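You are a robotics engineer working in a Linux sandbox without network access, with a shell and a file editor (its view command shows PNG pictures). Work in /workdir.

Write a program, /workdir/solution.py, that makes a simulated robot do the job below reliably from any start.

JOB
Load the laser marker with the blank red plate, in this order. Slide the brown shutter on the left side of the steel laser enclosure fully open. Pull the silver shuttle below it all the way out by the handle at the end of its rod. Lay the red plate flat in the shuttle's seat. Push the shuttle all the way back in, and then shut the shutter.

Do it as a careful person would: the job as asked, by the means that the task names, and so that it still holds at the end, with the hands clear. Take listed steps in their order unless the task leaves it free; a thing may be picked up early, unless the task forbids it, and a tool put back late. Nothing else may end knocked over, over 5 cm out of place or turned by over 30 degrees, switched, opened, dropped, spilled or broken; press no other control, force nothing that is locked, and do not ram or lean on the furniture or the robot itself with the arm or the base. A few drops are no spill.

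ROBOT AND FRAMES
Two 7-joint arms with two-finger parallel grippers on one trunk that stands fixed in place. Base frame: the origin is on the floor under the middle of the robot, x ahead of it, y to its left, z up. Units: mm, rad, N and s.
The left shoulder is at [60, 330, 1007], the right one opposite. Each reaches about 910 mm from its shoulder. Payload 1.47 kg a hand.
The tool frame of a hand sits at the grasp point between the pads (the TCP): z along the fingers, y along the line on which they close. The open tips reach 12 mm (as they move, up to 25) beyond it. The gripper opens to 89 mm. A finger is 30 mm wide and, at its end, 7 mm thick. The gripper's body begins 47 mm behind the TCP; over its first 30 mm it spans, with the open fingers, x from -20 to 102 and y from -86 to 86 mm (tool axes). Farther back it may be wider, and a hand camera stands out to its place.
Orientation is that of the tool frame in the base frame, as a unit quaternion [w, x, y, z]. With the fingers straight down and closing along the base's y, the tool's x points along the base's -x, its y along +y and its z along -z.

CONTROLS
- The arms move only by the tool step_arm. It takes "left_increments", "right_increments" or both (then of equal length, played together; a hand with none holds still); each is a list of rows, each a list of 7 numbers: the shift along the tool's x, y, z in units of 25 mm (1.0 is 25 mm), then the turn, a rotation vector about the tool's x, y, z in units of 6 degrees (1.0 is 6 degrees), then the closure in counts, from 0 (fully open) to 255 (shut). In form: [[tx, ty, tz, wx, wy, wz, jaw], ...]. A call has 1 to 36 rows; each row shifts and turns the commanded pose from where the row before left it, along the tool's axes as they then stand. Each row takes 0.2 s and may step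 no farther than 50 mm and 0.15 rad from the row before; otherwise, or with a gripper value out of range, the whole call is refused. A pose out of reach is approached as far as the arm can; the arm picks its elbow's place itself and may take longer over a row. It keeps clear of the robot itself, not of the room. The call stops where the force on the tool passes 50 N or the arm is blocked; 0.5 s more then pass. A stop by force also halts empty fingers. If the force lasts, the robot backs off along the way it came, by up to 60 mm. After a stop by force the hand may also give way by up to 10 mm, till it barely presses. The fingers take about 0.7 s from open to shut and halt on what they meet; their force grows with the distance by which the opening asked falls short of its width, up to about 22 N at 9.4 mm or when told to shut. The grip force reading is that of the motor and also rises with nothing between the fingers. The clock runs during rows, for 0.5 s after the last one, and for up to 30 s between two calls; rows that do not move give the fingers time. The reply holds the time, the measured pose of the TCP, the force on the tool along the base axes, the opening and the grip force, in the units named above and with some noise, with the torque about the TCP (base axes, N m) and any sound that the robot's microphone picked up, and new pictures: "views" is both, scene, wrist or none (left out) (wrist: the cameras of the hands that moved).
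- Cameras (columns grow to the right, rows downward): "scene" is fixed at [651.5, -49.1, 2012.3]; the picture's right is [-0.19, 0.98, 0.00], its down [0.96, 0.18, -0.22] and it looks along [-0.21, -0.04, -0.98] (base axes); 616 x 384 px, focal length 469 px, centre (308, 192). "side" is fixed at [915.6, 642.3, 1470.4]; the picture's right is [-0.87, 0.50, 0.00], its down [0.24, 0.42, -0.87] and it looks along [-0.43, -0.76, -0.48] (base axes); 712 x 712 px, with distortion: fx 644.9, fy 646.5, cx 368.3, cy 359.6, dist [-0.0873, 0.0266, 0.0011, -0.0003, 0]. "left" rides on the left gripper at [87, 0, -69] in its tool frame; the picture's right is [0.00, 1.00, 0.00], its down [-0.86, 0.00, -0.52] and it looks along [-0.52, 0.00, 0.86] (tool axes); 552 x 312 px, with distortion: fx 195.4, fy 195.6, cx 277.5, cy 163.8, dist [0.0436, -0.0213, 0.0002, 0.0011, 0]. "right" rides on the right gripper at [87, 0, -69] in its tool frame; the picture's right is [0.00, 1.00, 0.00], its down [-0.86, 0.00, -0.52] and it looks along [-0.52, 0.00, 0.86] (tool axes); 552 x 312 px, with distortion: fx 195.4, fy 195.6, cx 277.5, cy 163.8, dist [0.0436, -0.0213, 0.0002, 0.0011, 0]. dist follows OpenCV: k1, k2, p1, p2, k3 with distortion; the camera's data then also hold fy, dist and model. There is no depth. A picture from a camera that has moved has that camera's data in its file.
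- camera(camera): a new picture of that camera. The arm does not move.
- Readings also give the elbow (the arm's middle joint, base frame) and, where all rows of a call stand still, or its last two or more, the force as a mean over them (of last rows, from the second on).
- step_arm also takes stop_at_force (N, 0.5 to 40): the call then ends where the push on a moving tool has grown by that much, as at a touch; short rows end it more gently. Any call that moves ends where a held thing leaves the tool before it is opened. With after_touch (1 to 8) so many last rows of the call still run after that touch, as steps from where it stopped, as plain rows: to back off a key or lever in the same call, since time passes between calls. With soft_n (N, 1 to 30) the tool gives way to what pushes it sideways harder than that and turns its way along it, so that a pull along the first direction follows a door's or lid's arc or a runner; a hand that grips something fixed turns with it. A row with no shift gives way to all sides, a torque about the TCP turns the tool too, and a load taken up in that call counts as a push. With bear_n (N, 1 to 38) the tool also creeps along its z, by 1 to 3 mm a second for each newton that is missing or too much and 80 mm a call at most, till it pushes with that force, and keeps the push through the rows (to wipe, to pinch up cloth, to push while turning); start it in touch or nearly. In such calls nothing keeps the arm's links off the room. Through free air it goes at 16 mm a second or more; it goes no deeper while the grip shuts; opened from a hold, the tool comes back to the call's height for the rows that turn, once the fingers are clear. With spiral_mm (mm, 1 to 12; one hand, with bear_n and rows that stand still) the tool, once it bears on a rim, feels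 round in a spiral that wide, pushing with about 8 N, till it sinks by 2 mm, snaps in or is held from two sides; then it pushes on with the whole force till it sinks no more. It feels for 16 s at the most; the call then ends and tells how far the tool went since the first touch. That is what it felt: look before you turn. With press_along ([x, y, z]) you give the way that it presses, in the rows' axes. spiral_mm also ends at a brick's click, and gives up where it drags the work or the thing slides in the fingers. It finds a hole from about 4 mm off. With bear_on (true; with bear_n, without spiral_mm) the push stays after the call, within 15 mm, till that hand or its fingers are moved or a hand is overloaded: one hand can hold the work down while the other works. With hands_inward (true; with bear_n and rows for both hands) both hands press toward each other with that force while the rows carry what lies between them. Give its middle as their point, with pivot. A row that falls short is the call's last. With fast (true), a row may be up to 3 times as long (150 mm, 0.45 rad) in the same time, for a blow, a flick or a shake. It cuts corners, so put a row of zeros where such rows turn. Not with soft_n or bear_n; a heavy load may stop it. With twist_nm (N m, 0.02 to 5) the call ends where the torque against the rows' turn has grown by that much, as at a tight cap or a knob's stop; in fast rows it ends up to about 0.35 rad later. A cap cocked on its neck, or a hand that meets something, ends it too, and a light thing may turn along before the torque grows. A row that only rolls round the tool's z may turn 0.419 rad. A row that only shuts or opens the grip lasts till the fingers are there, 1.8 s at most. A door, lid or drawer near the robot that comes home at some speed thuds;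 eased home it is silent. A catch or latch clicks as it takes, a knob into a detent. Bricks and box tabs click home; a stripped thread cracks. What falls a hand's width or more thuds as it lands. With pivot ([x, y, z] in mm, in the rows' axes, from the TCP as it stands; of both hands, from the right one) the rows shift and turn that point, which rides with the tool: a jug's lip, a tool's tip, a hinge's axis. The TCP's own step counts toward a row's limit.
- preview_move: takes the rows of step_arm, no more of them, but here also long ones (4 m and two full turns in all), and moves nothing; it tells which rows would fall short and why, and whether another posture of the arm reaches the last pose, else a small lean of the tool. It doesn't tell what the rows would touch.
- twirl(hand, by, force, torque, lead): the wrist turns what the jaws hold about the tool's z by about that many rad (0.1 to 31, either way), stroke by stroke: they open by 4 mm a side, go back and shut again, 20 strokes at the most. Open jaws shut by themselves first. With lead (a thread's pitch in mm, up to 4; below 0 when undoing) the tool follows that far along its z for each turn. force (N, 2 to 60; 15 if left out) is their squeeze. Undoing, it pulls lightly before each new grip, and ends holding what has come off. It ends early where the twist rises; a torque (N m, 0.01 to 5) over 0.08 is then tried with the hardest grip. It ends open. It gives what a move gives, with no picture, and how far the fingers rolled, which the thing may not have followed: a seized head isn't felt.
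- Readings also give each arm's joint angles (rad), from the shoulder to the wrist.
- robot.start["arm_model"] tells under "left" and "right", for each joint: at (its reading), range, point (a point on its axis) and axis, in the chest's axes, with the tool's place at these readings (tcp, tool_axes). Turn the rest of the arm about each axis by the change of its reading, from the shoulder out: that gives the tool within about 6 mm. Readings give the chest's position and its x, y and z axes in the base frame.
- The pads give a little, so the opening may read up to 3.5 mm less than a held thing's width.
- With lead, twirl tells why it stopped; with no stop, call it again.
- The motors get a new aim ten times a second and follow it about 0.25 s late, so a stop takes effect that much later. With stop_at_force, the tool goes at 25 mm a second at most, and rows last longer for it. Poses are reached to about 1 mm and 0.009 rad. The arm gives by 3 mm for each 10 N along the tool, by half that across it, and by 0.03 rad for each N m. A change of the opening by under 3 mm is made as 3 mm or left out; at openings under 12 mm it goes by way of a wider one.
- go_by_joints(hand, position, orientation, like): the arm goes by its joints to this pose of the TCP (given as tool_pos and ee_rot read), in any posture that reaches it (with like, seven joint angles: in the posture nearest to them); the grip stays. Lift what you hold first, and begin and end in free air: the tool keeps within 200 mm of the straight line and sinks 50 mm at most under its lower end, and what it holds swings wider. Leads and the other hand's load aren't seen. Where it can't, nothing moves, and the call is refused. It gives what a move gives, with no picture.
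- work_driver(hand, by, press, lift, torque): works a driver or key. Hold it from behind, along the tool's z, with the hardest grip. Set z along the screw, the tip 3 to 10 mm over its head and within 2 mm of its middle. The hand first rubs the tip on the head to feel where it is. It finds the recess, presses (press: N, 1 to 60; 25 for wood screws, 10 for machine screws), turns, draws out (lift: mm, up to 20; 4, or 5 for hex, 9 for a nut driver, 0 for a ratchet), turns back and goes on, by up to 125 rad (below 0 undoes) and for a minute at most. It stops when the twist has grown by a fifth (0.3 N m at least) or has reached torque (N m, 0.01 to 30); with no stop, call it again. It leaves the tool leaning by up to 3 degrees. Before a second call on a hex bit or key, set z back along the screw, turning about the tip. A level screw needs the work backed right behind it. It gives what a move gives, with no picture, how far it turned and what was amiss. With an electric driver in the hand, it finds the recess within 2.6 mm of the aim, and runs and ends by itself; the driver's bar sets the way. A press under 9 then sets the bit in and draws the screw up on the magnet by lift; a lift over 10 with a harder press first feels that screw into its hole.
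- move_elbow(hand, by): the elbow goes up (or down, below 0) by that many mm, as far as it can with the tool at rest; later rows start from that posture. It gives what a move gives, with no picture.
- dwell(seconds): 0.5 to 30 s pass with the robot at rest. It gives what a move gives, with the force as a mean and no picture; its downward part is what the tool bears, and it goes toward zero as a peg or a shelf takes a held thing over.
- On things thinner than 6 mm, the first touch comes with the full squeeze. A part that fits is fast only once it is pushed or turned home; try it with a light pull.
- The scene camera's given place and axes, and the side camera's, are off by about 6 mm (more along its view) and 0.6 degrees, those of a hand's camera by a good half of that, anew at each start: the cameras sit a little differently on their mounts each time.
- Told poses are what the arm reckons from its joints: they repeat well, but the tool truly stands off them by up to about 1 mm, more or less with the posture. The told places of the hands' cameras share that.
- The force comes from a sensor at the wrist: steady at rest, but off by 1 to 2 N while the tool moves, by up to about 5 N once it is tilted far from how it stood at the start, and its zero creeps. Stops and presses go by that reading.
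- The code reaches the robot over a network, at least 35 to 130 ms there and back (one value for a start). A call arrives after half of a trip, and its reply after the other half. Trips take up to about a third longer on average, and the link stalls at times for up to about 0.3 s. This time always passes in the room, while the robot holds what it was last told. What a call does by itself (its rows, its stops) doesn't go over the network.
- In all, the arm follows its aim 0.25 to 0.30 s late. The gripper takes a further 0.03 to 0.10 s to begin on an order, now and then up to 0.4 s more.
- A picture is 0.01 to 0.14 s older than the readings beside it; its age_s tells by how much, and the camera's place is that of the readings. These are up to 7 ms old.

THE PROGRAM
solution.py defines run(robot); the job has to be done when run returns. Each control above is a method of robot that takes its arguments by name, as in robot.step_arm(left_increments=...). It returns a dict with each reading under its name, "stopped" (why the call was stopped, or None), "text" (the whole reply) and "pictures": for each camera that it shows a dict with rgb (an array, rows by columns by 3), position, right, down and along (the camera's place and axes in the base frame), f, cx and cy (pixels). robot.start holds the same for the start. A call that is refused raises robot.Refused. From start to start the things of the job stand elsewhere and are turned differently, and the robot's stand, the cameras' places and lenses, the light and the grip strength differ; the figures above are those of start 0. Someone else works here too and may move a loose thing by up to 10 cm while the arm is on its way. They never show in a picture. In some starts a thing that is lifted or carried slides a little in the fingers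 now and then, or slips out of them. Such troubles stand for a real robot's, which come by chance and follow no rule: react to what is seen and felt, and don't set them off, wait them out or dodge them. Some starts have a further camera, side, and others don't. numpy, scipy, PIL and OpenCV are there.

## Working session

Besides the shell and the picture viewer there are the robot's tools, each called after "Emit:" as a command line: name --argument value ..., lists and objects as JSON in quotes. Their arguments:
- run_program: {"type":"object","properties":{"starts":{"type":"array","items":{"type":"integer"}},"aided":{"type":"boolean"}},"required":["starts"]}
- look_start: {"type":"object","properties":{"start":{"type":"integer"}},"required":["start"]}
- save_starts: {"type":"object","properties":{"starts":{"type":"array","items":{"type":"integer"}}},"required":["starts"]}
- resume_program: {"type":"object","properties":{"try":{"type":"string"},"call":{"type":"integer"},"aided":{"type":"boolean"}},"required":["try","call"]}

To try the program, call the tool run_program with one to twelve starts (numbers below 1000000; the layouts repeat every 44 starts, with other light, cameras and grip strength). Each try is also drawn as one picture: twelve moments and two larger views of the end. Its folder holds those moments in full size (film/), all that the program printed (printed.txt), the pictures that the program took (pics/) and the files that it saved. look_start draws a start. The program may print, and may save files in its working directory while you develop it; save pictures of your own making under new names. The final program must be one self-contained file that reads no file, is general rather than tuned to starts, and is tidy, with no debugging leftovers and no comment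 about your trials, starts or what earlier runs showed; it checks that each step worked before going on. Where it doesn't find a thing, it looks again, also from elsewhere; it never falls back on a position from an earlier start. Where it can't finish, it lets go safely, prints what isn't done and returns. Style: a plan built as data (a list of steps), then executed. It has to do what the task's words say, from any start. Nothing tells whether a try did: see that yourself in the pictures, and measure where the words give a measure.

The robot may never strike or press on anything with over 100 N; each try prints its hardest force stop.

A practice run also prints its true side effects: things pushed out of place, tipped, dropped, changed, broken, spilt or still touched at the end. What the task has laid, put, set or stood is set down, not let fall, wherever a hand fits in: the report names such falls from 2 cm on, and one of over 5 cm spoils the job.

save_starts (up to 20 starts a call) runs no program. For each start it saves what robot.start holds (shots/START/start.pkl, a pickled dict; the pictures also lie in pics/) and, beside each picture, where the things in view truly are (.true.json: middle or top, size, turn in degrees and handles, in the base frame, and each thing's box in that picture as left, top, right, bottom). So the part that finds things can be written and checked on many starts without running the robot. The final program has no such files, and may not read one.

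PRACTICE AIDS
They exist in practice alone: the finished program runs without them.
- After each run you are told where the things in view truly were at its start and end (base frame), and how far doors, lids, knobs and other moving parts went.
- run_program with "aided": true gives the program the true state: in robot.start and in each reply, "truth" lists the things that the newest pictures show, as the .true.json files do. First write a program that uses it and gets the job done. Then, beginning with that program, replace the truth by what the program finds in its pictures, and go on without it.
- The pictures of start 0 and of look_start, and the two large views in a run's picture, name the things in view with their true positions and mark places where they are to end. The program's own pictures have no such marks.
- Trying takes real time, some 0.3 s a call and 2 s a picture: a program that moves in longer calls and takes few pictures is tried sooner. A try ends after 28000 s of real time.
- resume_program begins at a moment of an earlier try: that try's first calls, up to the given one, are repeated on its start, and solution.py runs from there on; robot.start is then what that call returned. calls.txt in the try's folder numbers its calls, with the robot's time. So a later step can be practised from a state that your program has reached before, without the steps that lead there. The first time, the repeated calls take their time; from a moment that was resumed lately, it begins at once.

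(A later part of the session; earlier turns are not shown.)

```bash
cd /workdir && cat src/f_plate.py
```

```text
# ---------------------------------------------------------------- finding the plates

BENCH = (-440, 300, -100, 640)
SEARCH = [(-60, 200, TABLE), (-60, 420, TABLE), (0, 20, TABLE), (150, 250, TABLE), (-260, 100, TABLE)]
ON_TABLE = pose(UP * (TABLE + PLATE[2]))
LEVEL = [10, 10, 4, 0.004, 0.004, 0.2]
FREE = [10, 10, 6, 0.1, 0.1, 0.2]


def patch_on_table(view, mask, camera, within=BENCH):
    return coloured_patch(view, mask, inverse(ON_TABLE) @ camera, 640.0, 2.0, within)


def whole_plate(patch):
    """The pose of a patch on the table if it has a plate's size, else None."""
    if patch is None:
        return None
    box, lacking = box_round(patch)
    return ON_TABLE @ box if np.abs(lacking).max() < 10 else None


def note_blue_plate(cell, view, camera):
    found = whole_plate(patch_on_table(view, view.is_blue(), camera, (-130, 280, 90, 635)))
    if found is not None:
        cell.blue_plate = found


def rests_on_table(plate):
    return abs(plate[2, 3] - ON_TABLE[2, 3]) < 12 and plate[2, 2] > 0.995


def locate_plate(view, camera, patch, expected):
    """The pose of the plate that casts a red patch, be it flat on the table or not; None if it is unclear."""
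    box, lacking = box_round(patch)
    slack = [(-gap / 2, gap / 2) if gap > 8 else (0,) for gap in lacking]
    guesses = [ON_TABLE @ box @ pose([x, y, 0]) for x, y in itertools.product(*slack)]
    tries = [(guess, LEVEL, 2) for guess in [expected] * (expected is not None) + guesses if rests_on_table(guess)]
    tries += [(ON_TABLE @ T, FREE, 4) for T in poses_from_corners(patch, inverse(ON_TABLE) @ camera)]
    tries += [(expected, FREE, 3)] * (expected is not None)
    for guess, spread, sides in tries:
        plate = fit_plate(view, camera, guess, spread, sides)
        if plate is None:
            continue
        if rests_on_table(plate):
            sight = camera[:3, 2] / camera[2, 2]
            return pose(plate[:3, 3] + sight * (ON_TABLE - plate)[2, 3], UP * bearing(plate[:, 0]))
        if apply(plate, CORNERS)[:, 2].min() > TABLE - 4:
            return plate
    return None


def see_plate(cell, arm, expected=None):
    """Look for the red plate from where the hand is. Notes its pose, or else a hint if some of it shows."""
    view, camera = arm.look()
    note_blue_plate(cell, view, camera)
    patch = patch_on_table(view, view.is_red(), camera)
    cell.plate = None
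    if patch is not None:
        cell.plate_hint = np.r_[patch.mean(axis=0), TABLE]
        cell.plate = locate_plate(view, camera, patch, expected)


def viewpoints(cell, target):
    """Arms and tool poses from which a hand's camera has a clear view of a point, the nearest first."""
    options = []
    for arm in cell.arms:
        outward = unit((target - arm.shoulder()) * [1, 1, 0])
        poses = [tool_pose(target, lean * outward - UP, side) @ pose(back) for lean in (0, 0.35, 0.8)
                 for back in ((-15, 0, -120), (40, 0, -130), (-15, 0, -200)) for side in COMPASS]
        q, room = arm.assess(poses, opening=OPEN)
        for T, posture in zip(np.array(poses)[room > 20], q[room > 20]):
            sight_line = np.linspace(apply(T, CAMERA), target, 12)[:8]
            cost = np.abs(posture - arm.read("joint angles")).max() + 4 * (1 + T[2, 2]) + (T[2, 3] - TABLE) / 200
            options.append((cost + 3 * (cell.distance(sight_line).min() < 20) + (arm is not cell.worker), arm, T))
    return [option[1:] for option in sorted(options, key=lambda option: option[0])]


def examine(cell, target, side=None):
    """Look for the plate at a point with a hand's camera, from another side than the given one."""
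    for arm, T in viewpoints(cell, target):
        if side is None or T[:3, 0] @ side < 0.5:
            make_way_for(arm)
            arm.grip(OPEN)
            arm.travel(T)
            see_plate(cell, arm)
            return T[:3, 0]
    return None


def find_plate(cell):
    """Find the red plate: near where it was last seen, with the fixed cameras, or by searching the bench."""
    for name in cell.fixed_cameras() if cell.plate_hint is None else []:
        view = cell.look(name)
        camera = inverse(cell.station) @ view.pose
        if cell.blue_plate is None:
            note_blue_plate(cell, view, camera)
        patch = patch_on_table(view, view.is_red(), camera)
        rough = whole_plate(patch)
        if rough is not None and cell.distance(apply(rough, Outline.rectangle(PLATE - 20).points + UP)).min() > 0:
            cell.plate = rough
            return
        if patch is not None:
            cell.plate_hint = np.r_[patch.mean(axis=0), TABLE]
    for target in [cell.plate_hint] * (cell.plate_hint is not None) + SEARCH:
        side = None
        for _ in range(3):
            cell.plate_hint = None
            side = examine(cell, np.array(target, float), side)
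            if cell.plate is not None:
                return
            if cell.plate_hint is None:
                break
            target = cell.plate_hint
    cell.plate_hint = None
    raise Failure("the red plate is not in sight")


# ---------------------------------------------------------------- handling the plate

NEAR = 8.0
RAKE = 60.0
SLANT = 0.7
HANDY_SPOT = np.array([-110.0, 200.0, TABLE])
LOADING_GRIPS = [(end, 0, offset) for end in (1, -1) for offset in (22, 32)]
RELAY_GRIPS = [(end, lean, offset) for end in (1, -1) for lean in (0, -10, 10, -20, 20, 30, 40, 50)
               for offset in (0, -18, 18, -32, 32, 44, 55)]


def seen_from_end(plate, end):
    return plate if end > 0 else plate @ pose(rotvec=UP * np.pi)


def pinch_pose(plate, grip):
    """The tool pose that pinches a plate across its width, with the fingertips level with its underside.

    A grip is the end that the camera is at, the degrees by which the fingers lean toward that end,
    and how far toward it they touch.
    """
    end, lean, offset = grip
    T = tool_pose((0, 0, 0), (np.sin(np.radians(lean)), 0, -np.cos(np.radians(lean))), (1, 0, 0))
    lowest = apply(T, [-FINGER_HALF * np.sign(lean), 0, tip_length(PLATE[1])])
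    return seen_from_end(plate, end) @ shifted(T, [offset, 0, -PLATE[2]] - lowest)


def hover(arm, T):
    """The pose from which the hand comes down to one at the table, or to one at the shuttle."""
    if T[2, 3] > SEAT[2] + 10:
        return shifted(T, 17 * UP + 8 * AHEAD)
    return shifted(T, 38 * UP + 16 * unit((arm.shoulder() - T[:3, 3]) * [1, 1, 0]))


def effort(arm, poses, opening, held=None, shuttle=None):
    """How awkward it is to work at each pose at the table; infinite where it cannot be done."""
    state = dict(opening=opening, held=held, shuttle=shuttle)
    q, room = arm.assess([shifted(T, UP * NEAR) for T in poses], **state)
    cost = (40 * np.maximum(0.9 - q[:, 3], 0) + 30 * np.maximum(np.abs(q[:, 6]) - 2.4, 0)
            + 8 * np.abs(q[:, 4]) + np.where(room > 4, 0, np.inf))
    fit = np.flatnonzero(np.isfinite(cost))
    if len(fit):
        cost[fit] += np.maximum(40 - arm.room(q[fit], NO_HAND, shuttle), 0)
        room = arm.assess([hover(arm, poses[k]) for k in fit], **state)[1]
        cost[fit] += np.where(room > 10, np.maximum(30 - room, 0), np.inf)
    return cost


def loading_effort(cell, plates):
    """For each plate pose and each loading grip, the effort to take it once the shuttle is out."""
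    poses = [pinch_pose(plate, grip) for plate in plates for grip in LOADING_GRIPS]
    cost = effort(cell.worker, poses, PINCH_OPENING, shuttle=SHUTTLE_TRAVEL)
    cost += [4 * (1 - T[:3, 0] @ heading(np.pi / 2 + SLANT)) for T in poses]
    return cost.reshape(len(plates), -1) + [0.3 * grip[2] for grip in LOADING_GRIPS]


def plate_is_in_reach(cell):
    return cell.plate is not None and np.isfinite(loading_effort(cell, [cell.plate]).min())


def relay_pinches(cell):
    """The ways in which either arm can pinch the plate where it lies, the easiest first."""
    options = []
    for arm in cell.arms:
        cost = effort(arm, [pinch_pose(cell.plate, grip) for grip in RELAY_GRIPS], PINCH_OPENING)
        options += [(c + abs(grip[1]) + 0.3 * abs(grip[2]) + 8 * (arm is not cell.worker), arm, grip)
                    for c, grip in zip(cost, RELAY_GRIPS) if np.isfinite(c)]
    return [option[1:] for option in sorted(options, key=lambda option: option[0])]


def lowering_pose(spot, held):
    """The tool pose that lays a held plate on a spot, or brings it as low as the table lets the hand go."""
    T, hand = spot @ inverse(held), hand_spheres(PLATE[1])
    return shifted(T, UP * max(TABLE - (apply(T, hand[:, :3])[:, 2] - hand[:, 3]).min(), 0))


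def handover_spot(cell, arm, held, start):
    """Where an arm can set the plate down, if possible so that the working hand can load it; None if nowhere."""
    spots = [pose((x, y, TABLE + PLATE[2]), UP * np.radians(yaw))
             for x in range(-180, 61, 40) for y in range(170, 411, 40) for yaw in range(0, 360, 30)]
    rim = Outline.rectangle(PLATE + 40, 15, 0).points + UP * 6
    spots = [spot for spot, room in zip(spots, cell.distance(np.array([apply(spot, rim) for spot in spots])))
             if room.min() > 4]
    over_spot = inverse(ON_TABLE) @ lowering_pose(ON_TABLE, held)
    cost = effort(arm, [spot @ over_spot for spot in spots], PINCH_OPENING)
    spots, cost = [spot for spot, c in zip(spots, cost) if np.isfinite(c)], cost[np.isfinite(cost)]
    if not spots:
        return None
    cost += 2 * np.minimum(loading_effort(cell, spots).min(axis=1), 500)
    cost += [0.03 * np.linalg.norm((spot - start)[:3, 3]) + 4 * abs(rotvec_of(inverse(start) @ spot)[2])
             + 0.08 * np.linalg.norm(spot[:3, 3] - HANDY_SPOT) for spot in spots]
    return spots[np.argmin(cost)]


def come_down_on(cell, arm, work_pose):
    """Bring the hand just above work_pose(plate), correcting it by sight on the way. Gives that pose."""
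    make_way_for(arm)
    arm.travel(hover(arm, work_pose(cell.plate)))
    for looks in range(4):
        expected, cell.plate_hint = cell.plate, cell.plate[:3, 3]
        see_plate(cell, arm, expected)
        if cell.plate is None:
            raise Failure("the plate is not where it was")
        cell.plate = seen_from_end(cell.plate, cell.plate[:3, 0] @ expected[:3, 0])
        goal = work_pose(cell.plate)
        moved = np.linalg.norm((goal - work_pose(expected))[:3, 3])
        if moved > 40 or not np.isfinite(effort(arm, [goal], arm.opening)[0]):
            break
        if moved > 8:
            arm.travel(hover(arm, goal))
        arm.move(shifted(goal, UP * NEAR), stop_at_force=6)
        if looks and moved < 4:
            return goal
    raise Failure(f"the plate lies {moved:.0f} mm from where it was expected")


def pick_plate(cell, arm, grip):
    arm.grip(PINCH_OPENING)
    goal = come_down_on(cell, arm, lambda plate: pinch_pose(plate, grip))
    growth = (tip_length(PLATE[1]) - tip_length(PINCH_OPENING)) * -goal[2, 2]
    touched = arm.feel(shifted(goal, -UP * (growth + 5)), 2)
    arm.move(shifted(arm.aimed(), UP * (growth - 0.8 if touched else growth + 3)))
    plate, cell.plate = cell.plate, None
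    if abs(arm.grip(0) - PLATE[1]) > 4:
        raise Failure("the fingers missed the plate")
    arm.held = inverse(goal) @ seen_from_end(plate, grip[0])
    arm.move(shifted(goal, UP * NEAR), pace=3)
    arm.withdraw([(hover(arm, goal) - arm.aimed())[:3, 3]] + [14 * UP + 80 * way for way in COMPASS])
    see_held_plate(arm)


def see_held_plate(arm):
    """Measure how the plate sits in the fingers."""
    view, camera = arm.look()
    camera = inverse(arm.tool()) @ camera
    patch = coloured_patch(view, view.is_red(), inverse(arm.held) @ camera, 200.0, 1.0)
    if patch is not None:
        slid = pose([box_round(patch)[0][0, 3], 0, 0])
        for guess in [slid] + poses_from_corners(patch, inverse(arm.held) @ camera):
            held = fit_plate(view, camera, arm.held @ guess, FREE, 3)
            if held is not None:
                arm.held = seen_from_end(held, held[:3, 0] @ arm.held[:3, 0])
                return True
    return False


def set_down(arm, goal, opening):
    """Lower the held plate from just above its place until something bears it, and let go."""
    arm.feel(shifted(goal, -UP * 5), 2, pace=0.8)
    if (arm.tool() - goal)[2, 3] > 3:
        arm.feel(shifted(goal, -UP * 2), 6, pace=0.8)
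    arm.cell.plate_hint = (arm.tool() @ arm.held)[:3, 3]
    arm.grip(opening)
    arm.move(shifted(arm.aimed(), UP * NEAR), pace=4)


def put_plate_aside(cell):
    """If a hand holds the plate, set it down on the table within the working hand's reach."""
    arm = cell.holder()
    if arm is None:
        return
    spot = handover_spot(cell, arm, arm.held, arm.tool() @ arm.held)
    if spot is None:
        let_go(cell)
        return
    arm.travel(hover(arm, lowering_pose(spot, arm.held)))
    see_held_plate(arm)
    goal = lowering_pose(spot, arm.held)
    arm.move(shifted(goal, UP * NEAR), stop_at_force=8)
    set_down(arm, goal, PINCH_OPENING)
    arm.move(hover(arm, goal))
    see_plate(cell, arm, spot)


def let_go(cell):
    """If a hand holds the plate, lower it onto whatever is below, and open."""
    arm = cell.holder()
    if arm is not None:
        arm.feel(shifted(arm.aimed(), UP * (TABLE - arm.aimed()[2, 3])), 3, pace=3)
        set_down(arm, arm.aimed(), PINCH_OPENING)


# ---------------------------------------------------------------- sliding the plate

def fingertip_pose(point, lean, toward):
    """The pose with the lowest edge of the shut fingertips at a point, the fingers leaning toward a bearing."""
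    T = tool_pose((0, 0, 0), heading(toward) * np.sin(lean) - UP * np.cos(lean), heading(toward))
    return shifted(T, point - apply(T, [-FINGER_HALF * (lean > 0), 0, tip_length(0)]))


def rake_pose(plate, stroke):
    """The pose with the shut fingertips just outside an edge of the plate, or on its face near that edge.

    A stroke is the edge's quarter, where along it the fingers are, their lean, which way they lean,
    and whether they go on the face.
    """
    quarter, offset, lean, toward, on_face = stroke
    edge = plate @ pose(rotvec=UP * quarter * np.pi / 2)
    if on_face:
        return fingertip_pose(apply(edge, [PLATE[quarter % 2] / 2 - 24, offset, 0]), lean, toward)
    outside = (10 if lean else 10 + FINGER_HALF) * heading(bearing(edge[:, 0]))
    return fingertip_pose(apply(edge, [PLATE[quarter % 2] / 2, offset, -PLATE[2]]) + outside, lean, toward)


def best_rake(cell, least_gain, on_face=False):
    """The arm, stroke and shift that bring the plate nearest to the handy spot; or None."""
    middle = apply(cell.plate, Outline.rectangle(PLATE - 16).points)
    to_go = HANDY_SPOT - cell.plate[:3, 3]
    slides = []
    for quarter, length in itertools.product(range(4), (RAKE, RAKE / 2)):
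        normal = heading(bearing((cell.plate @ pose(rotvec=UP * quarter * np.pi / 2))[:, 0]))
        shift = length * (normal if on_face else -normal)
        gain = np.linalg.norm(to_go) - np.linalg.norm(to_go - shift)
        if gain > least_gain and (cell.distance(middle + shift) < 1).sum() <= (cell.distance(middle) < 1).sum():
            slides.append((gain, quarter, normal, shift))
    for _, quarter, normal, shift in sorted(slides, key=lambda slide: -slide[0]):
        options = []
        for arm in cell.arms:
            outward = unit((cell.plate[:3, 3] - arm.shoulder()) * [1, 1, 0])
            ways = [normal, normal + outward] if normal @ outward > 0.2 else [normal, -normal, outward]
            strokes = [(quarter, offset, np.radians(lean), bearing(way), on_face)
                       for offset in ((-42, -30, -15, 0, 15, 30, 42) if quarter % 2 else (-15, 0, 15))
                       for lean in (0, 15, 30, 40, 47, 54, 60) for way in ways]
            poses = [rake_pose(cell.plate, stroke) for stroke in strokes]
            cost = sum(effort(arm, [shifted(T, share * shift) for T in poses], 0) for share in (0, 0.5, 1)) / 2
            options += [(c + np.degrees(s[2]) + 0.5 * abs(s[1]) + 10 * (arm is cell.worker), arm, s)
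                        for c, s in zip(cost, strokes) if np.isfinite(c)]
        if options:
            return (*min(options, key=lambda option: option[0])[1:], shift)
    return None


def slide_plate(cell, arm, start_pose, end_pose):
    """Set the shut fingertips down at start_pose(plate), and draw them to end_pose(plate), bearing down lightly."""
    arm.grip(0)
    start = come_down_on(cell, arm, start_pose)
    end, cell.plate = end_pose(cell.plate), None
    touched = arm.feel(shifted(start, -UP * 8), 2)
    end = shifted(end, UP * (arm.aimed() - end)[2, 3])
    bearing_down = dict(bear_n=4, press_along=(-arm.aim[2, :3]).tolist()) if touched else {}
    arm.follow(arm.line(end, 3) + [cell.station @ end] * 2, stop_at_force=10, **bearing_down)
    arm.aim = arm.told()
    lowest = arm.aimed()
    arm.move(shifted(lowest, 16 * UP + 2 * unit((start - end)[:3, 3] * [1, 1, 0])), pace=6, stop_at_force=10)
    arm.move(hover(arm, lowest))


def rake_plate(cell, arm, stroke, shift):
    slide_plate(cell, arm, lambda plate: rake_pose(plate, stroke),
                lambda plate: shifted(rake_pose(plate, stroke), shift))
    see_plate(cell, arm)


def bring_plate_near(cell):
    """Unless the working hand can get at the plate where it lies, move it toward where it can."""
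    put_plate_aside(cell)
    if cell.plate is None:
        find_plate(cell)
    if plate_is_in_reach(cell) or lies_on_tray(cell):
        return
    for arm, grip in relay_pinches(cell)[:6]:
        start = seen_from_end(cell.plate, grip[0])
        spot = handover_spot(cell, arm, inverse(pinch_pose(cell.plate, grip)) @ start, start)
        if spot is not None and np.isfinite(loading_effort(cell, [spot]).min()):
            pick_plate(cell, arm, grip)
            put_plate_aside(cell)
            return
    rake = best_rake(cell, 5)
    if rake is None and cell.plate[1, 3] < MAT_BORDER:
        rake = best_rake(cell, 5, on_face=True)
    if rake is None and cell.shuttle > 0 and not lies_on_shuttle(cell):
        slide_shuttle(cell, 0.0)
        return
    rake = rake or best_rake(cell, -RAKE / 2 * (cell.plate[1, 3] > MAT_BORDER))
    if rake is None:
        cell.plate_hint, cell.plate = cell.plate[:3, 3], None
        raise Failure("no hand can get at the plate")
    rake_plate(cell, *rake)


# ---------------------------------------------------------------- laying the plate in the seat

# Offsets and turns from the seat: low over the mat, up, in at a slant past the handle, and straight.
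# A plate that slips then has little way to fall, and cannot lodge alongside the rail.
WAY_IN = [((-115, 185, -22), SLANT), ((-90, 155, 15), SLANT), ((-12, 62, 15), SLANT), ((-2, 36, 14), SLANT / 2),
          ((0, 12, 13), 0), ((0, 0, 7), 0)]


def lies_on_shuttle(cell):
    return cell.shuttle == SHUTTLE_TRAVEL and cell.plate[2, 3] > SEAT[2] - 10


def lies_on_tray(cell):
    """Whether the plate lies about level, with its middle over the seat or its rim."""
    return (lies_on_shuttle(cell) and cell.plate[2, 2] > 0.98
            and (np.abs(cell.plate[:2, 3] - SEAT[:2]) < SEAT_SIZE[::-1] / 2).all())


def lies_in_seat(cell):
    if cell.plate is None or cell.seat is None:
        return False
    corners = apply(inverse(cell.seat) @ cell.plate, CORNERS)
    return bool((np.abs(corners) < [*(SEAT_SIZE / 2 + 0.8), 3.0]).all())


def seat_poses(cell, way):
    """The tool poses that take the held plate along a way into the seat."""
    arm = cell.worker
    plates = [shifted(cell.seat @ pose(rotvec=UP * turn), offset) for offset, turn in way]
    poses = [leaned(arm, [plate @ inverse(arm.held)], [plate[:3, 3]])[0] for plate in plates]
    if arm.assess([shifted(T, 5 * UP) for T in poses], PLATE[1], arm.held)[1].min() < 0:
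        raise Failure("the plate sits too awkwardly in the fingers")
    return poses


def lay_plate(cell, way):
    arm = cell.worker
    arm.travel(seat_poses(cell, way)[0])
    see_held_plate(arm)
    arm.run_through(paced([arm.aim, *cell.station @ seat_poses(cell, way)[:-1]], 10))
    for looks in range(4):
        see_held_plate(arm)
        goal = seat_poses(cell, way[-1:])[0]
        if looks and np.linalg.norm((goal - arm.tool())[:2, 3]) < 0.7:
            break
        arm.move(goal @ inverse(arm.tool()) @ arm.aimed(), pace=4, stop_at_force=5)
    set_down(arm, shifted(arm.aimed(), -UP * way[-1][0][2]), 61)


def nudge_plate(cell):
    """Draw a plate that lies on the tray toward its place in the seat, with the fingertips on its face."""
    short = cell.plate[1, 3] - cell.seat[1, 3]
    offset = 0 if short > 30 else 22 + np.clip(-short, 0, 18)
    target = shifted(cell.seat, AHEAD * max(22 - offset, 0))

    def press_pose(plate):
        plate = seen_from_end(plate, plate[1, 0])
        point = apply(plate, [offset, 0, 0])
        return leaned(cell.worker, [fingertip_pose(point, 0, bearing(plate[:, 0]))], [point])[0]

    def end_pose(plate):
        return press_pose(shifted(target, 1.5 * unit((target - plate)[:3, 3] * [1, 1, 0])))

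    slide_plate(cell, cell.worker, press_pose, end_pose)


def load_plate(cell):
    arm = cell.worker
    bring_plate_near(cell)
    if cell.plate is None or lies_in_seat(cell):
        return
    if lies_on_tray(cell):
        nudge_plate(cell)
    elif plate_is_in_reach(cell):
        if cell.shuttle != SHUTTLE_TRAVEL:
            slide_shuttle(cell, SHUTTLE_TRAVEL)
        way = WAY_IN[-2:] if lies_on_shuttle(cell) else WAY_IN
        pick_plate(cell, arm, LOADING_GRIPS[np.argmin(loading_effort(cell, [cell.plate])[0])])
        lay_plate(cell, way)
    else:
        return
    view, camera = view_seat(cell)
    patch = patch_on_table(view, view.is_red(), camera)
    cell.plate = fit_plate(view, camera, cell.seat, FREE, 3)
    if cell.plate is None and patch is not None:
        cell.plate = locate_plate(view, camera, patch, None)
```

```bash
cd /workdir && cat src/d_move.py src/c_arm.py
```

```text
# ---------------------------------------------------------------- moving

ROWS_A_CALL = 36
ROW_TURN = 0.11
TRAVEL_PACE = 32.0
CARRY_PACE = 16.0
TRAVEL_MARGIN = 18.0
TIGHT_MARGIN = 12.0


class Cell:
    """The robot, its latest readings, and what is known of the room."""

    def __init__(self, robot):
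        self.robot = robot
        self.readings = dict(robot.start)
        self.views = [View(picture) for picture in robot.start["pictures"].values()]
        self.station = self.seat = None
        self.measured = False
        self.shutter = self.shuttle = 0.0
        self.plate = self.blue_plate = self.worker = None
        self.plate_hint = None
        self.arms = [Arm(self, name) for name in ("left", "right")]

    def call(self, control, **arguments):
        reply = getattr(self.robot, control)(**arguments)
        self.readings.update(reply)
        return reply

    def look(self, camera):
        return View(self.call("camera", camera=camera)["pictures"][camera])

    def fixed_cameras(self):
        return [name for name in ("scene", "side") if name in self.robot.start["pictures"]]

    def other(self, arm):
        return self.arms[1 - self.arms.index(arm)]

    def holder(self):
        return next((arm for arm in self.arms if arm.held is not None), None)

    def distance(self, points, shuttle=None):
        """The distance from points to the nearest thing of the room, with the shuttle as it is or as given."""
        shuttle = self.shuttle if shuttle is None else shuttle
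        boxes = np.vstack([FIXED_BOXES, np.add(SHUTTER_BOXES, [0, 0, 0, 0, self.shutter, self.shutter]),
                           np.add(SHUTTLE_BOXES, [0, 0, shuttle, shuttle, 0, 0])])
        nearest = box_distance(points, boxes)
        if self.blue_plate is not None:
            a, b = PLATE[:2] / 2
            box = np.array([[-a, a, -b, b, -PLATE[2], 5]])
            nearest = np.minimum(nearest, box_distance(apply(inverse(self.blue_plate), points), box))
        return nearest


class Arm:
    """One arm with its hand and its camera."""

    def __init__(self, cell, name):
        self.cell, self.name = cell, name
        self.linkage = Linkage(cell.robot.start, name)
        self.aim = self.told()
        self.opening = OPEN
        self.held = None
        self.mount = np.eye(4)

    def read(self, what):
        return np.array(self.cell.readings[f"{self.name}_{what}"], float)

    def told(self):
        """The measured tool pose in the base frame."""
        return pose(self.read("tool_pos"), Rotation.from_quat(np.roll(self.read("ee_rot"), -1)).as_rotvec())

    def tool(self):
        return inverse(self.cell.station) @ self.told()

    def aimed(self):
        return inverse(self.cell.station) @ self.aim

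    def shoulder(self):
        return apply(inverse(self.cell.station), self.linkage.shoulder)

    def look(self):
        """A picture from the hand's camera, and that camera's pose."""
        view = self.cell.look(self.name)
        camera = inverse(self.cell.station) @ view.pose @ self.mount
        hand = hand_spheres(self.read("width"))
        hand = hand[hand[:, 0] < 20]
        handle = [(0, self.cell.shuttle - 2, z) for z in (975, 988)]
        view.screens = np.c_[apply(inverse(camera), np.vstack([apply(self.tool(), hand[:, :3]), handle])),
                             np.r_[hand[:, 3] + 2, 19, 19]]
        return view, camera

    def room(self, q, hand, shuttle=None):
        """For each posture, the room left between the station and this arm with a given hand."""
        centres, radii = self.linkage.spheres(q, hand)
        return (self.cell.distance(apply(inverse(self.cell.station), centres), shuttle) - radii).min(axis=1)

    def clearance(self, q=None):
        """For each posture, or the present one, the room left to the station and the other arm as they are."""
        q = self.read("joint angles") if q is None else q
        hand = hand_spheres(self.read("width"), self.held)
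        centres, radii = self.linkage.spheres(q, hand)
        room = self.room(q, hand)
        other = self.cell.other(self)
        its_centres, its_radii = other.linkage.spheres(other.read("joint angles"), hand_spheres(OPEN))
        for centre, radius in zip(its_centres[0], its_radii):
            if radius > 20:
                room = np.minimum(room, (np.linalg.norm(centres - centre, axis=2) - radii - radius).min(axis=1))
        return room

    def assess(self, poses, opening, held=None, shuttle=None):
        """The postures for tool poses and the room left in each; far below zero where out of reach."""
        q, reached = self.linkage.postures(self.cell.station @ np.array(poses))
        room = np.full(len(q), -1000.0)
        if reached.any():
            room[reached] = self.room(q[reached], hand_spheres(opening, held), shuttle)
        return q, room

    def follow(self, goals, **options):
        """Go through poses given in the base frame, one a row. Tells whether the robot stopped early."""
        if self.cell.station is not None:
            room = self.room(self.linkage.track(goals, self.read("joint angles")), NO_HAND)
            if room.min() < min(room[0] - 2, 0):
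                raise Failure(f"the {self.name} arm's elbow or wrist would touch the station")
        jaw = int(np.clip(round((OPEN - self.opening) / 0.35), 0, 255)) if self.opening else 255
        stopped = False
        for first in range(0, len(goals), ROWS_A_CALL):
            part = np.array([self.aim, *goals[first:first + ROWS_A_CALL]])
            steps = inverse(part[:-1]) @ part[1:]
            rows = np.hstack([steps[:, :3, 3] / 25, np.degrees(rotvec_of(steps)) / 6]).tolist()
            increments = {f"{self.name}_increments": [row + [jaw] for row in rows]}
            stopped = bool(self.cell.call("step_arm", **increments, **options)["stopped"])
            self.aim = self.told() if stopped else part[-1]
            if stopped:
                break
        if self.held is not None and self.read("width") < PLATE[1] - 10:
            self.cell.plate, self.cell.plate_hint = None, (self.tool() @ self.held)[:3, 3] * [1, 1, 0] + UP * TABLE
            self.held = None
            raise Failure("the plate left the fingers")
        return stopped

    def line(self, goal, pace):
        """Poses in the base frame on the straight way from the commanded pose to a goal."""
        step = inverse(self.aimed()) @ goal
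        shift, turn = step[:3, 3], rotvec_of(step)
        count = int(max(np.linalg.norm(shift) / pace, np.linalg.norm(turn) / ROW_TURN)) + 1
        return [self.aim @ pose(shift * k / count, turn * k / count) for k in range(1, count + 1)]

    def run_through(self, goals, **options):
        if self.follow(goals, **options):
            raise Failure(f"the {self.name} arm met something on its way")
        if np.linalg.norm((self.told() - self.aim)[:3, 3]) > 8:
            raise Failure(f"the {self.name} arm fell short of its goal")

    def move(self, goal, pace=12.0, **options):
        self.run_through(self.line(goal, pace), **options)

    def feel(self, goal, force, pace=1.0):
        """Go straight toward a goal until the push grows by a force. Tells whether it did."""
        return self.follow(self.line(goal, pace), stop_at_force=force)

    def grip(self, opening):
        """Set the fingers to an opening, or shut them with 0. Gives the opening that they reach."""
        if opening:
            self.held = None
        self.opening = opening
        self.follow([self.aim] * 2)
        for _ in range(2):
            if opening and abs(self.read("width") - opening) > 3:
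                self.follow([self.aim] * 3)
        return float(self.read("width"))

    def withdraw(self, shifts):
        """Shift the hand by the first of these shifts if its way is free, else by the one with the most room."""
        goals = np.array([shifted(self.aimed(), shift * share) for shift in shifts for share in np.arange(1, 7) / 6])
        here = np.tile(self.read("joint angles"), (len(goals), 1))
        q, reached = self.linkage.solve(self.cell.station @ goals, here)
        room = np.where(reached, np.minimum(self.clearance(q), 10), -100).reshape(len(shifts), -1)
        score = room.min(axis=1) + room.mean(axis=1) + 100 * (room.min(axis=1) > 3) * (np.arange(len(shifts)) == 0)
        self.move(shifted(self.aimed(), shifts[np.argmax(score > score.max() - 1)]), pace=8, stop_at_force=10)

    def stretch(self, q0, q1, margin):
        """Postures on a way between two on which the TCP goes straight, or None if it is not free."""
        ends = self.linkage.forward([q0, q1])[0][:, :3, 3]
        count = int(max(np.linalg.norm(ends[1] - ends[0]) / 14, np.abs(q1 - q0).max() / 0.08)) + 2
        q = np.linspace(q0, q1, count)
        goals = self.linkage.forward(q)[0]
        goals[:, :3, 3] = np.linspace(*ends, count)
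        q, reached = self.linkage.solve(goals, q)
        if not reached.all() or np.abs(np.diff(q, axis=0)).max() > 0.25 or self.clearance(q).min() < margin:
            return None
        return q

    def route(self, q0, q1, margin, rise):
        """Free stretches from one posture to another, by way of up to two others at most `rise` higher; or None."""
        margin = min(margin, self.clearance([q0, q1]).min() - 2)
        direct = self.stretch(q0, q1, margin)
        if direct is not None:
            return [direct]
        chance = np.random.default_rng(0)
        ends = self.linkage.forward([q0, q1])[0][:, :3, 3]
        share = np.clip(chance.uniform(-0.3, 1.3, (400, 1)), 0, 1)
        q = q0 + share * (q1 - q0)
        goals = self.linkage.forward(q)[0]
        aside = chance.normal(0, 1, (400, 3)) * chance.uniform(15, 170, (400, 1))
        aside[:, 2] = chance.uniform(0, rise, 400)
        goals[:, :3, 3] = ends[0] + share * (ends[1] - ends[0]) + aside
        q, reached = self.linkage.solve(goals, q)
        room = self.clearance(q)
        length = np.linalg.norm(goals[:, None, :3, 3] - ends, axis=2).sum(axis=1)
        order = [k for k in np.argsort(length - 3 * np.minimum(room, 45)) if reached[k] and room[k] > margin + 3]
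        openings, closings = [], []
        for k in order[:40] + order[40::6]:
            first, last = self.stretch(q0, q[k], margin), self.stretch(q[k], q1, margin)
            if first is not None and last is not None:
                return [first, last]
            openings += [(q[k], first)] * (first is not None)
            closings += [(q[k], last)] * (last is not None)
        for (a, first), (b, last) in itertools.product(openings[::3], closings[::3]):
            middle = self.stretch(a, b, margin)
            if middle is not None:
                return [first, middle, last]
        return None

    def swing_elbow(self, q):
        """Take another posture with the tool where it is, if there is room for that and the robot agrees."""
        if self.clearance(np.linspace(self.read("joint angles"), q, 9)).min() < 8:
            return
        try:
            reply = self.cell.call("go_by_joints", hand=self.name, like=q.tolist(),
                                   position=self.read("tool_pos").tolist(), orientation=self.read("ee_rot").tolist())
        except self.cell.robot.Refused:
            return
        self.aim = self.told()
        if reply["stopped"]:
            raise Failure(f"the {self.name} arm met something as it swung its elbow")

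    def traverse(self, postures):
        """Go along a stretch. The elbow strays from the planned postures, so an empty hand stops to bring it back."""
        while len(postures) > 1:
            poses = self.linkage.forward(postures)[0]
            foreseen = self.linkage.track(poses[1:], self.read("joint angles"))
            stray = (foreseen - postures)[:, 2]
            amiss = (np.abs(stray - stray[0]) > 0.4) | (self.room(foreseen, NO_HAND) < 10)
            last = max(np.argmax(amiss), 1) if amiss.any() and self.held is None else len(postures) - 1
            self.run_through(paced([self.aim, *poses[1:last + 1]], TRAVEL_PACE if self.held is None else CARRY_PACE))
            if self.held is None and abs(stray[last]) > 0.2:
                self.swing_elbow(postures[last])
            postures = postures[last:]

    def travel(self, goal):
        """Go to a pose through free air, round whatever is in the way; with the plate, keep low."""
        for forearm_roll in (0.0, 2.0, -2.0):
            q, reached = self.linkage.postures((self.cell.station @ goal)[None], forearm_roll)
            if reached[0] and self.clearance(q)[0] > 0:
                break
        else:
            raise Failure(f"the {self.name} arm has no room at its goal")
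        low, high = [(TIGHT_MARGIN, 10), (TIGHT_MARGIN, 80)], [(TRAVEL_MARGIN, 250), (TIGHT_MARGIN, 150)]
        ways = high if self.held is None else low
        stretches = next(filter(None, (self.route(self.read("joint angles"), q[0], *way) for way in ways)), None)
        if stretches is None:
            raise Failure(f"there is no free way for the {self.name} arm")
        for postures in stretches:
            self.traverse(postures)
        self.aim = self.told()


def paced(poses, pace):
    """The way through closely spaced poses, cut into rows of even effort that start and end gently."""
    poses = np.array(poses)
    steps = inverse(poses[:-1]) @ poses[1:]
    turns = rotvec_of(steps)
    effort = np.maximum(np.linalg.norm(steps[:, :3, 3], axis=1) / pace, np.linalg.norm(turns, axis=1) / ROW_TURN)
    effort = np.r_[0, np.cumsum(effort + 1e-6)]
    sizes = np.r_[0.5, np.ones(int(effort[-1])), 0.5]
    marks = np.interp(np.cumsum(sizes) / sizes.sum() * effort[-1], effort, np.arange(len(poses)))
    index = np.minimum(marks.astype(int), len(steps) - 1)
    return [poses[k] @ pose(steps[k, :3, 3] * f, turns[k] * f) for k, f in zip(index, marks - index)]


# ---------------------------------------------------------------- the arm's build

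FINGER_HALF = 15.0
CAMERA = np.array([87.0, 0.0, -69.0])
OPEN = 88.8
PINCH_OPENING = 66.0
STRAIGHTEST_ELBOW = 0.58
ELBOW_ASIDE = 0.3
NO_HAND = np.zeros((0, 4))


def tip_length(opening):
    """How far the fingertips reach beyond the TCP."""
    return 55 * np.sqrt(1 - (opening / 110 - 0.15) ** 2) - 29.4


def hand_spheres(opening, held=None):
    """Spheres (x, y, z, radius) in the tool frame that cover the hand and a plate held in it."""
    tip, half = tip_length(opening), opening / 2
    spheres = [(0, 0, -68, 24), (90, 0, -78, 24), (65, 0, -110, 10), (45, 0, -135, 10),
               (0, 0, -175, 42), (0, 0, -215, 42), (0, 0, -255, 44)]
    for s in (-1, 1):
        spheres += [(x, s * (half + 3.5), tip - 4, 4.5) for x in (-11, 0, 11)]
        spheres += [(x, s * (half + 5), tip - z, 8) for x in (-8, 8) for z in (16, 30)]
        spheres += [(0, s * (half + 14), -25, 16), (0, s * (half + 22), -48, 20), (0, s * 38, -68, 24),
                    (0, s * 25, -100, 33), (0, s * 18, -135, 40), (-40, s * 8, -90, 16), (-40, s * 8, -106, 16)]
    if held is not None:
        rim = apply(held, Outline.rectangle(PLATE, 17, 0).points - UP)
        spheres += [(*point, 2) for point in rim]
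    return np.array(spheres, float)


class Linkage:
    """One arm's kinematics in the base frame. All methods work on many postures at once."""

    def __init__(self, start, name):
        model = start["arm_model"][name]
        chest = pose(start["chest position"], Rotation.from_matrix(np.transpose(start["chest axes"])).as_rotvec())
        self.zero = np.array(model["at"])
        self.low, self.high = np.array(model["range"]).T + [[0.12], [-0.12]]
        self.low[3] = STRAIGHTEST_ELBOW
        self.points = apply(chest, model["point"])
        self.axes = unit(model["axis"]) @ chest[:3, :3].T
        self.tool = chest @ pose(model["tcp"], Rotation.from_matrix(np.transpose(model["tool_axes"])).as_rotvec())
        self.shoulder = self.points[0]
        self.sense = np.sign(self.axes[0, 2])
        self.rest = np.array([0, 0, -self.sense * ELBOW_ASIDE, 0, 0, 0, 0])

    def forward(self, q):
        """Tool poses, and a point on each joint's axis and its direction."""
        q = np.atleast_2d(q)
        turns = Rotation.from_rotvec(((q - self.zero)[..., None] * self.axes).reshape(-1, 3)).as_matrix()
        turns = turns.reshape(len(q), 7, 3, 3)
        T = np.tile(np.eye(4), (len(q), 1, 1))
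        points, axes = np.empty((2, len(q), 7, 3))
        for i in range(7):
            points[:, i] = T[:, :3, :3] @ self.points[i] + T[:, :3, 3]
            axes[:, i] = T[:, :3, :3] @ self.axes[i]
            T[:, :3, :3] = T[:, :3, :3] @ turns[:, i]
            T[:, :3, 3] = points[:, i] - T[:, :3, :3] @ self.points[i]
        return T @ self.tool, points, axes

    def solve(self, goals, q, rounds=14, tidy=0):
        """Postures near q that reach the goals, and which do. The first `tidy` rounds untwist the arm."""
        q = np.array(q, float)
        low, high = np.minimum(self.low, q), np.maximum(self.high, q)
        for k in range(rounds):
            T, points, axes = self.forward(q)
            turn = rotvec_of(goals[:, :3, :3] @ T[:, :3, :3].transpose(0, 2, 1))
            error = np.hstack([(goals - T)[:, :3, 3] / 300, turn])
            if k >= tidy and np.abs(error).max() < 3e-4:
                break
            Jt = np.concatenate([np.cross(axes, T[:, None, :3, 3] - points) / 300, axes], axis=2)
            J = Jt.transpose(0, 2, 1)
            pull = (0.5 * (k < tidy) * (self.rest - q) * [0, 0, 1, 0, 0.1, 0, 0])[..., None]
            step = (pull + Jt @ np.linalg.solve(J @ Jt + 4e-4 * np.eye(6), error[..., None] - J @ pull))[..., 0]
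            step *= np.minimum(1, 0.4 / (np.abs(step).max(axis=1, keepdims=True) + 1e-9))
            q = np.clip(q + step, low, high)
        return q, np.abs(error).max(axis=1) < 2e-3

    def track(self, goals, q):
        """The postures that the robot takes from q through the goals: it turns its joints as little as it can."""
        postures = [np.atleast_2d(q)]
        for goal in goals:
            postures.append(self.solve(goal[None], postures[-1], rounds=4)[0])
        return np.vstack(postures)

    def postures(self, goals, forearm_roll=0.0):
        """Postures for the goals with the elbow up and away from the enclosure, and which goals they reach."""
        out = goals[:, :3, 3] - 150 * goals[:, :3, 2] - self.shoulder
        bend = np.interp(np.linalg.norm(out, axis=1), (300, 700), (2.5, 1.0))
        q = np.zeros((len(goals), 7))
        q[:, 0], q[:, 1], q[:, 3] = self.sense * np.arctan2(out[:, 1], out[:, 0]), 1.6 - 0.8 * bend, bend
        q[:, 4], q[:, 5] = forearm_roll, 1.1
        own = self.forward(q)[0]
        swing = np.cross(goals[:, :3, 2], own[:, :3, 2])
        swing *= (np.arccos(np.clip((goals[:, :3, 2] * own[:, :3, 2]).sum(axis=1), -1, 1))
                  / (np.linalg.norm(swing, axis=1) + 1e-9))[:, None]
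        camera_side = Rotation.from_rotvec(swing).apply(goals[:, :3, 0])
        roll = np.arctan2((camera_side * own[:, :3, 1]).sum(axis=1), (camera_side * own[:, :3, 0]).sum(axis=1))
        q[:, 6] = np.clip(self.sense * roll, self.low[6], self.high[6])
        q, reached = self.solve(goals, q, rounds=26, tidy=16)
        return q, reached & (np.abs(q - self.rest)[:, 2] < 0.6)

    def spheres(self, q, hand):
        """Centres and radii of spheres that cover the arm, given those of its hand."""
        T, points, axes = self.forward(q)
        axes = axes * self.sense
        shoulder, elbow, wrist = points[:, 1], points[:, 3], points[:, 5]
        links = [(shoulder + 130 * axes[:, 2] + 30 * axes[:, 1], 80)]
        links += [(elbow + aside * axes[:, 3], 52) for aside in (-55, 0, 55)]
        links += [(wrist - back * axes[:, 4] + aside * axes[:, 3], radius)
                  for back, aside, radius in ((255, -55, 52), (255, -5, 52), (205, 0, 50), (155, 0, 48))]
        links += [((elbow + wrist - 255 * axes[:, 4]) / 2 - 65 * axes[:, 3], 46)]
        links += [(wrist - back * axes[:, 4] + aside * axes[:, 5], radius)
                  for back, aside, radius in ((110, -40, 40), (60, -60, 38), (0, -45, 46), (0, 5, 48))]
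        centres = np.concatenate([np.stack([centre for centre, _ in links], axis=1),
                                  hand[:, :3] @ T[:, :3, :3].transpose(0, 2, 1) + T[:, None, :3, 3]], axis=1)
        return centres, np.r_[[radius for _, radius in links], hand[:, 3]]


def box_distance(points, boxes):
    """The distance from each point to the nearest box."""
    nearest = np.full(points.shape[:-1], np.inf)
    for box in boxes:
        outside = np.maximum(np.maximum(box[0::2] - points, points - box[1::2]), 0)
        nearest = np.minimum(nearest, np.einsum("...i,...i", outside, outside))
    return np.sqrt(nearest)
```

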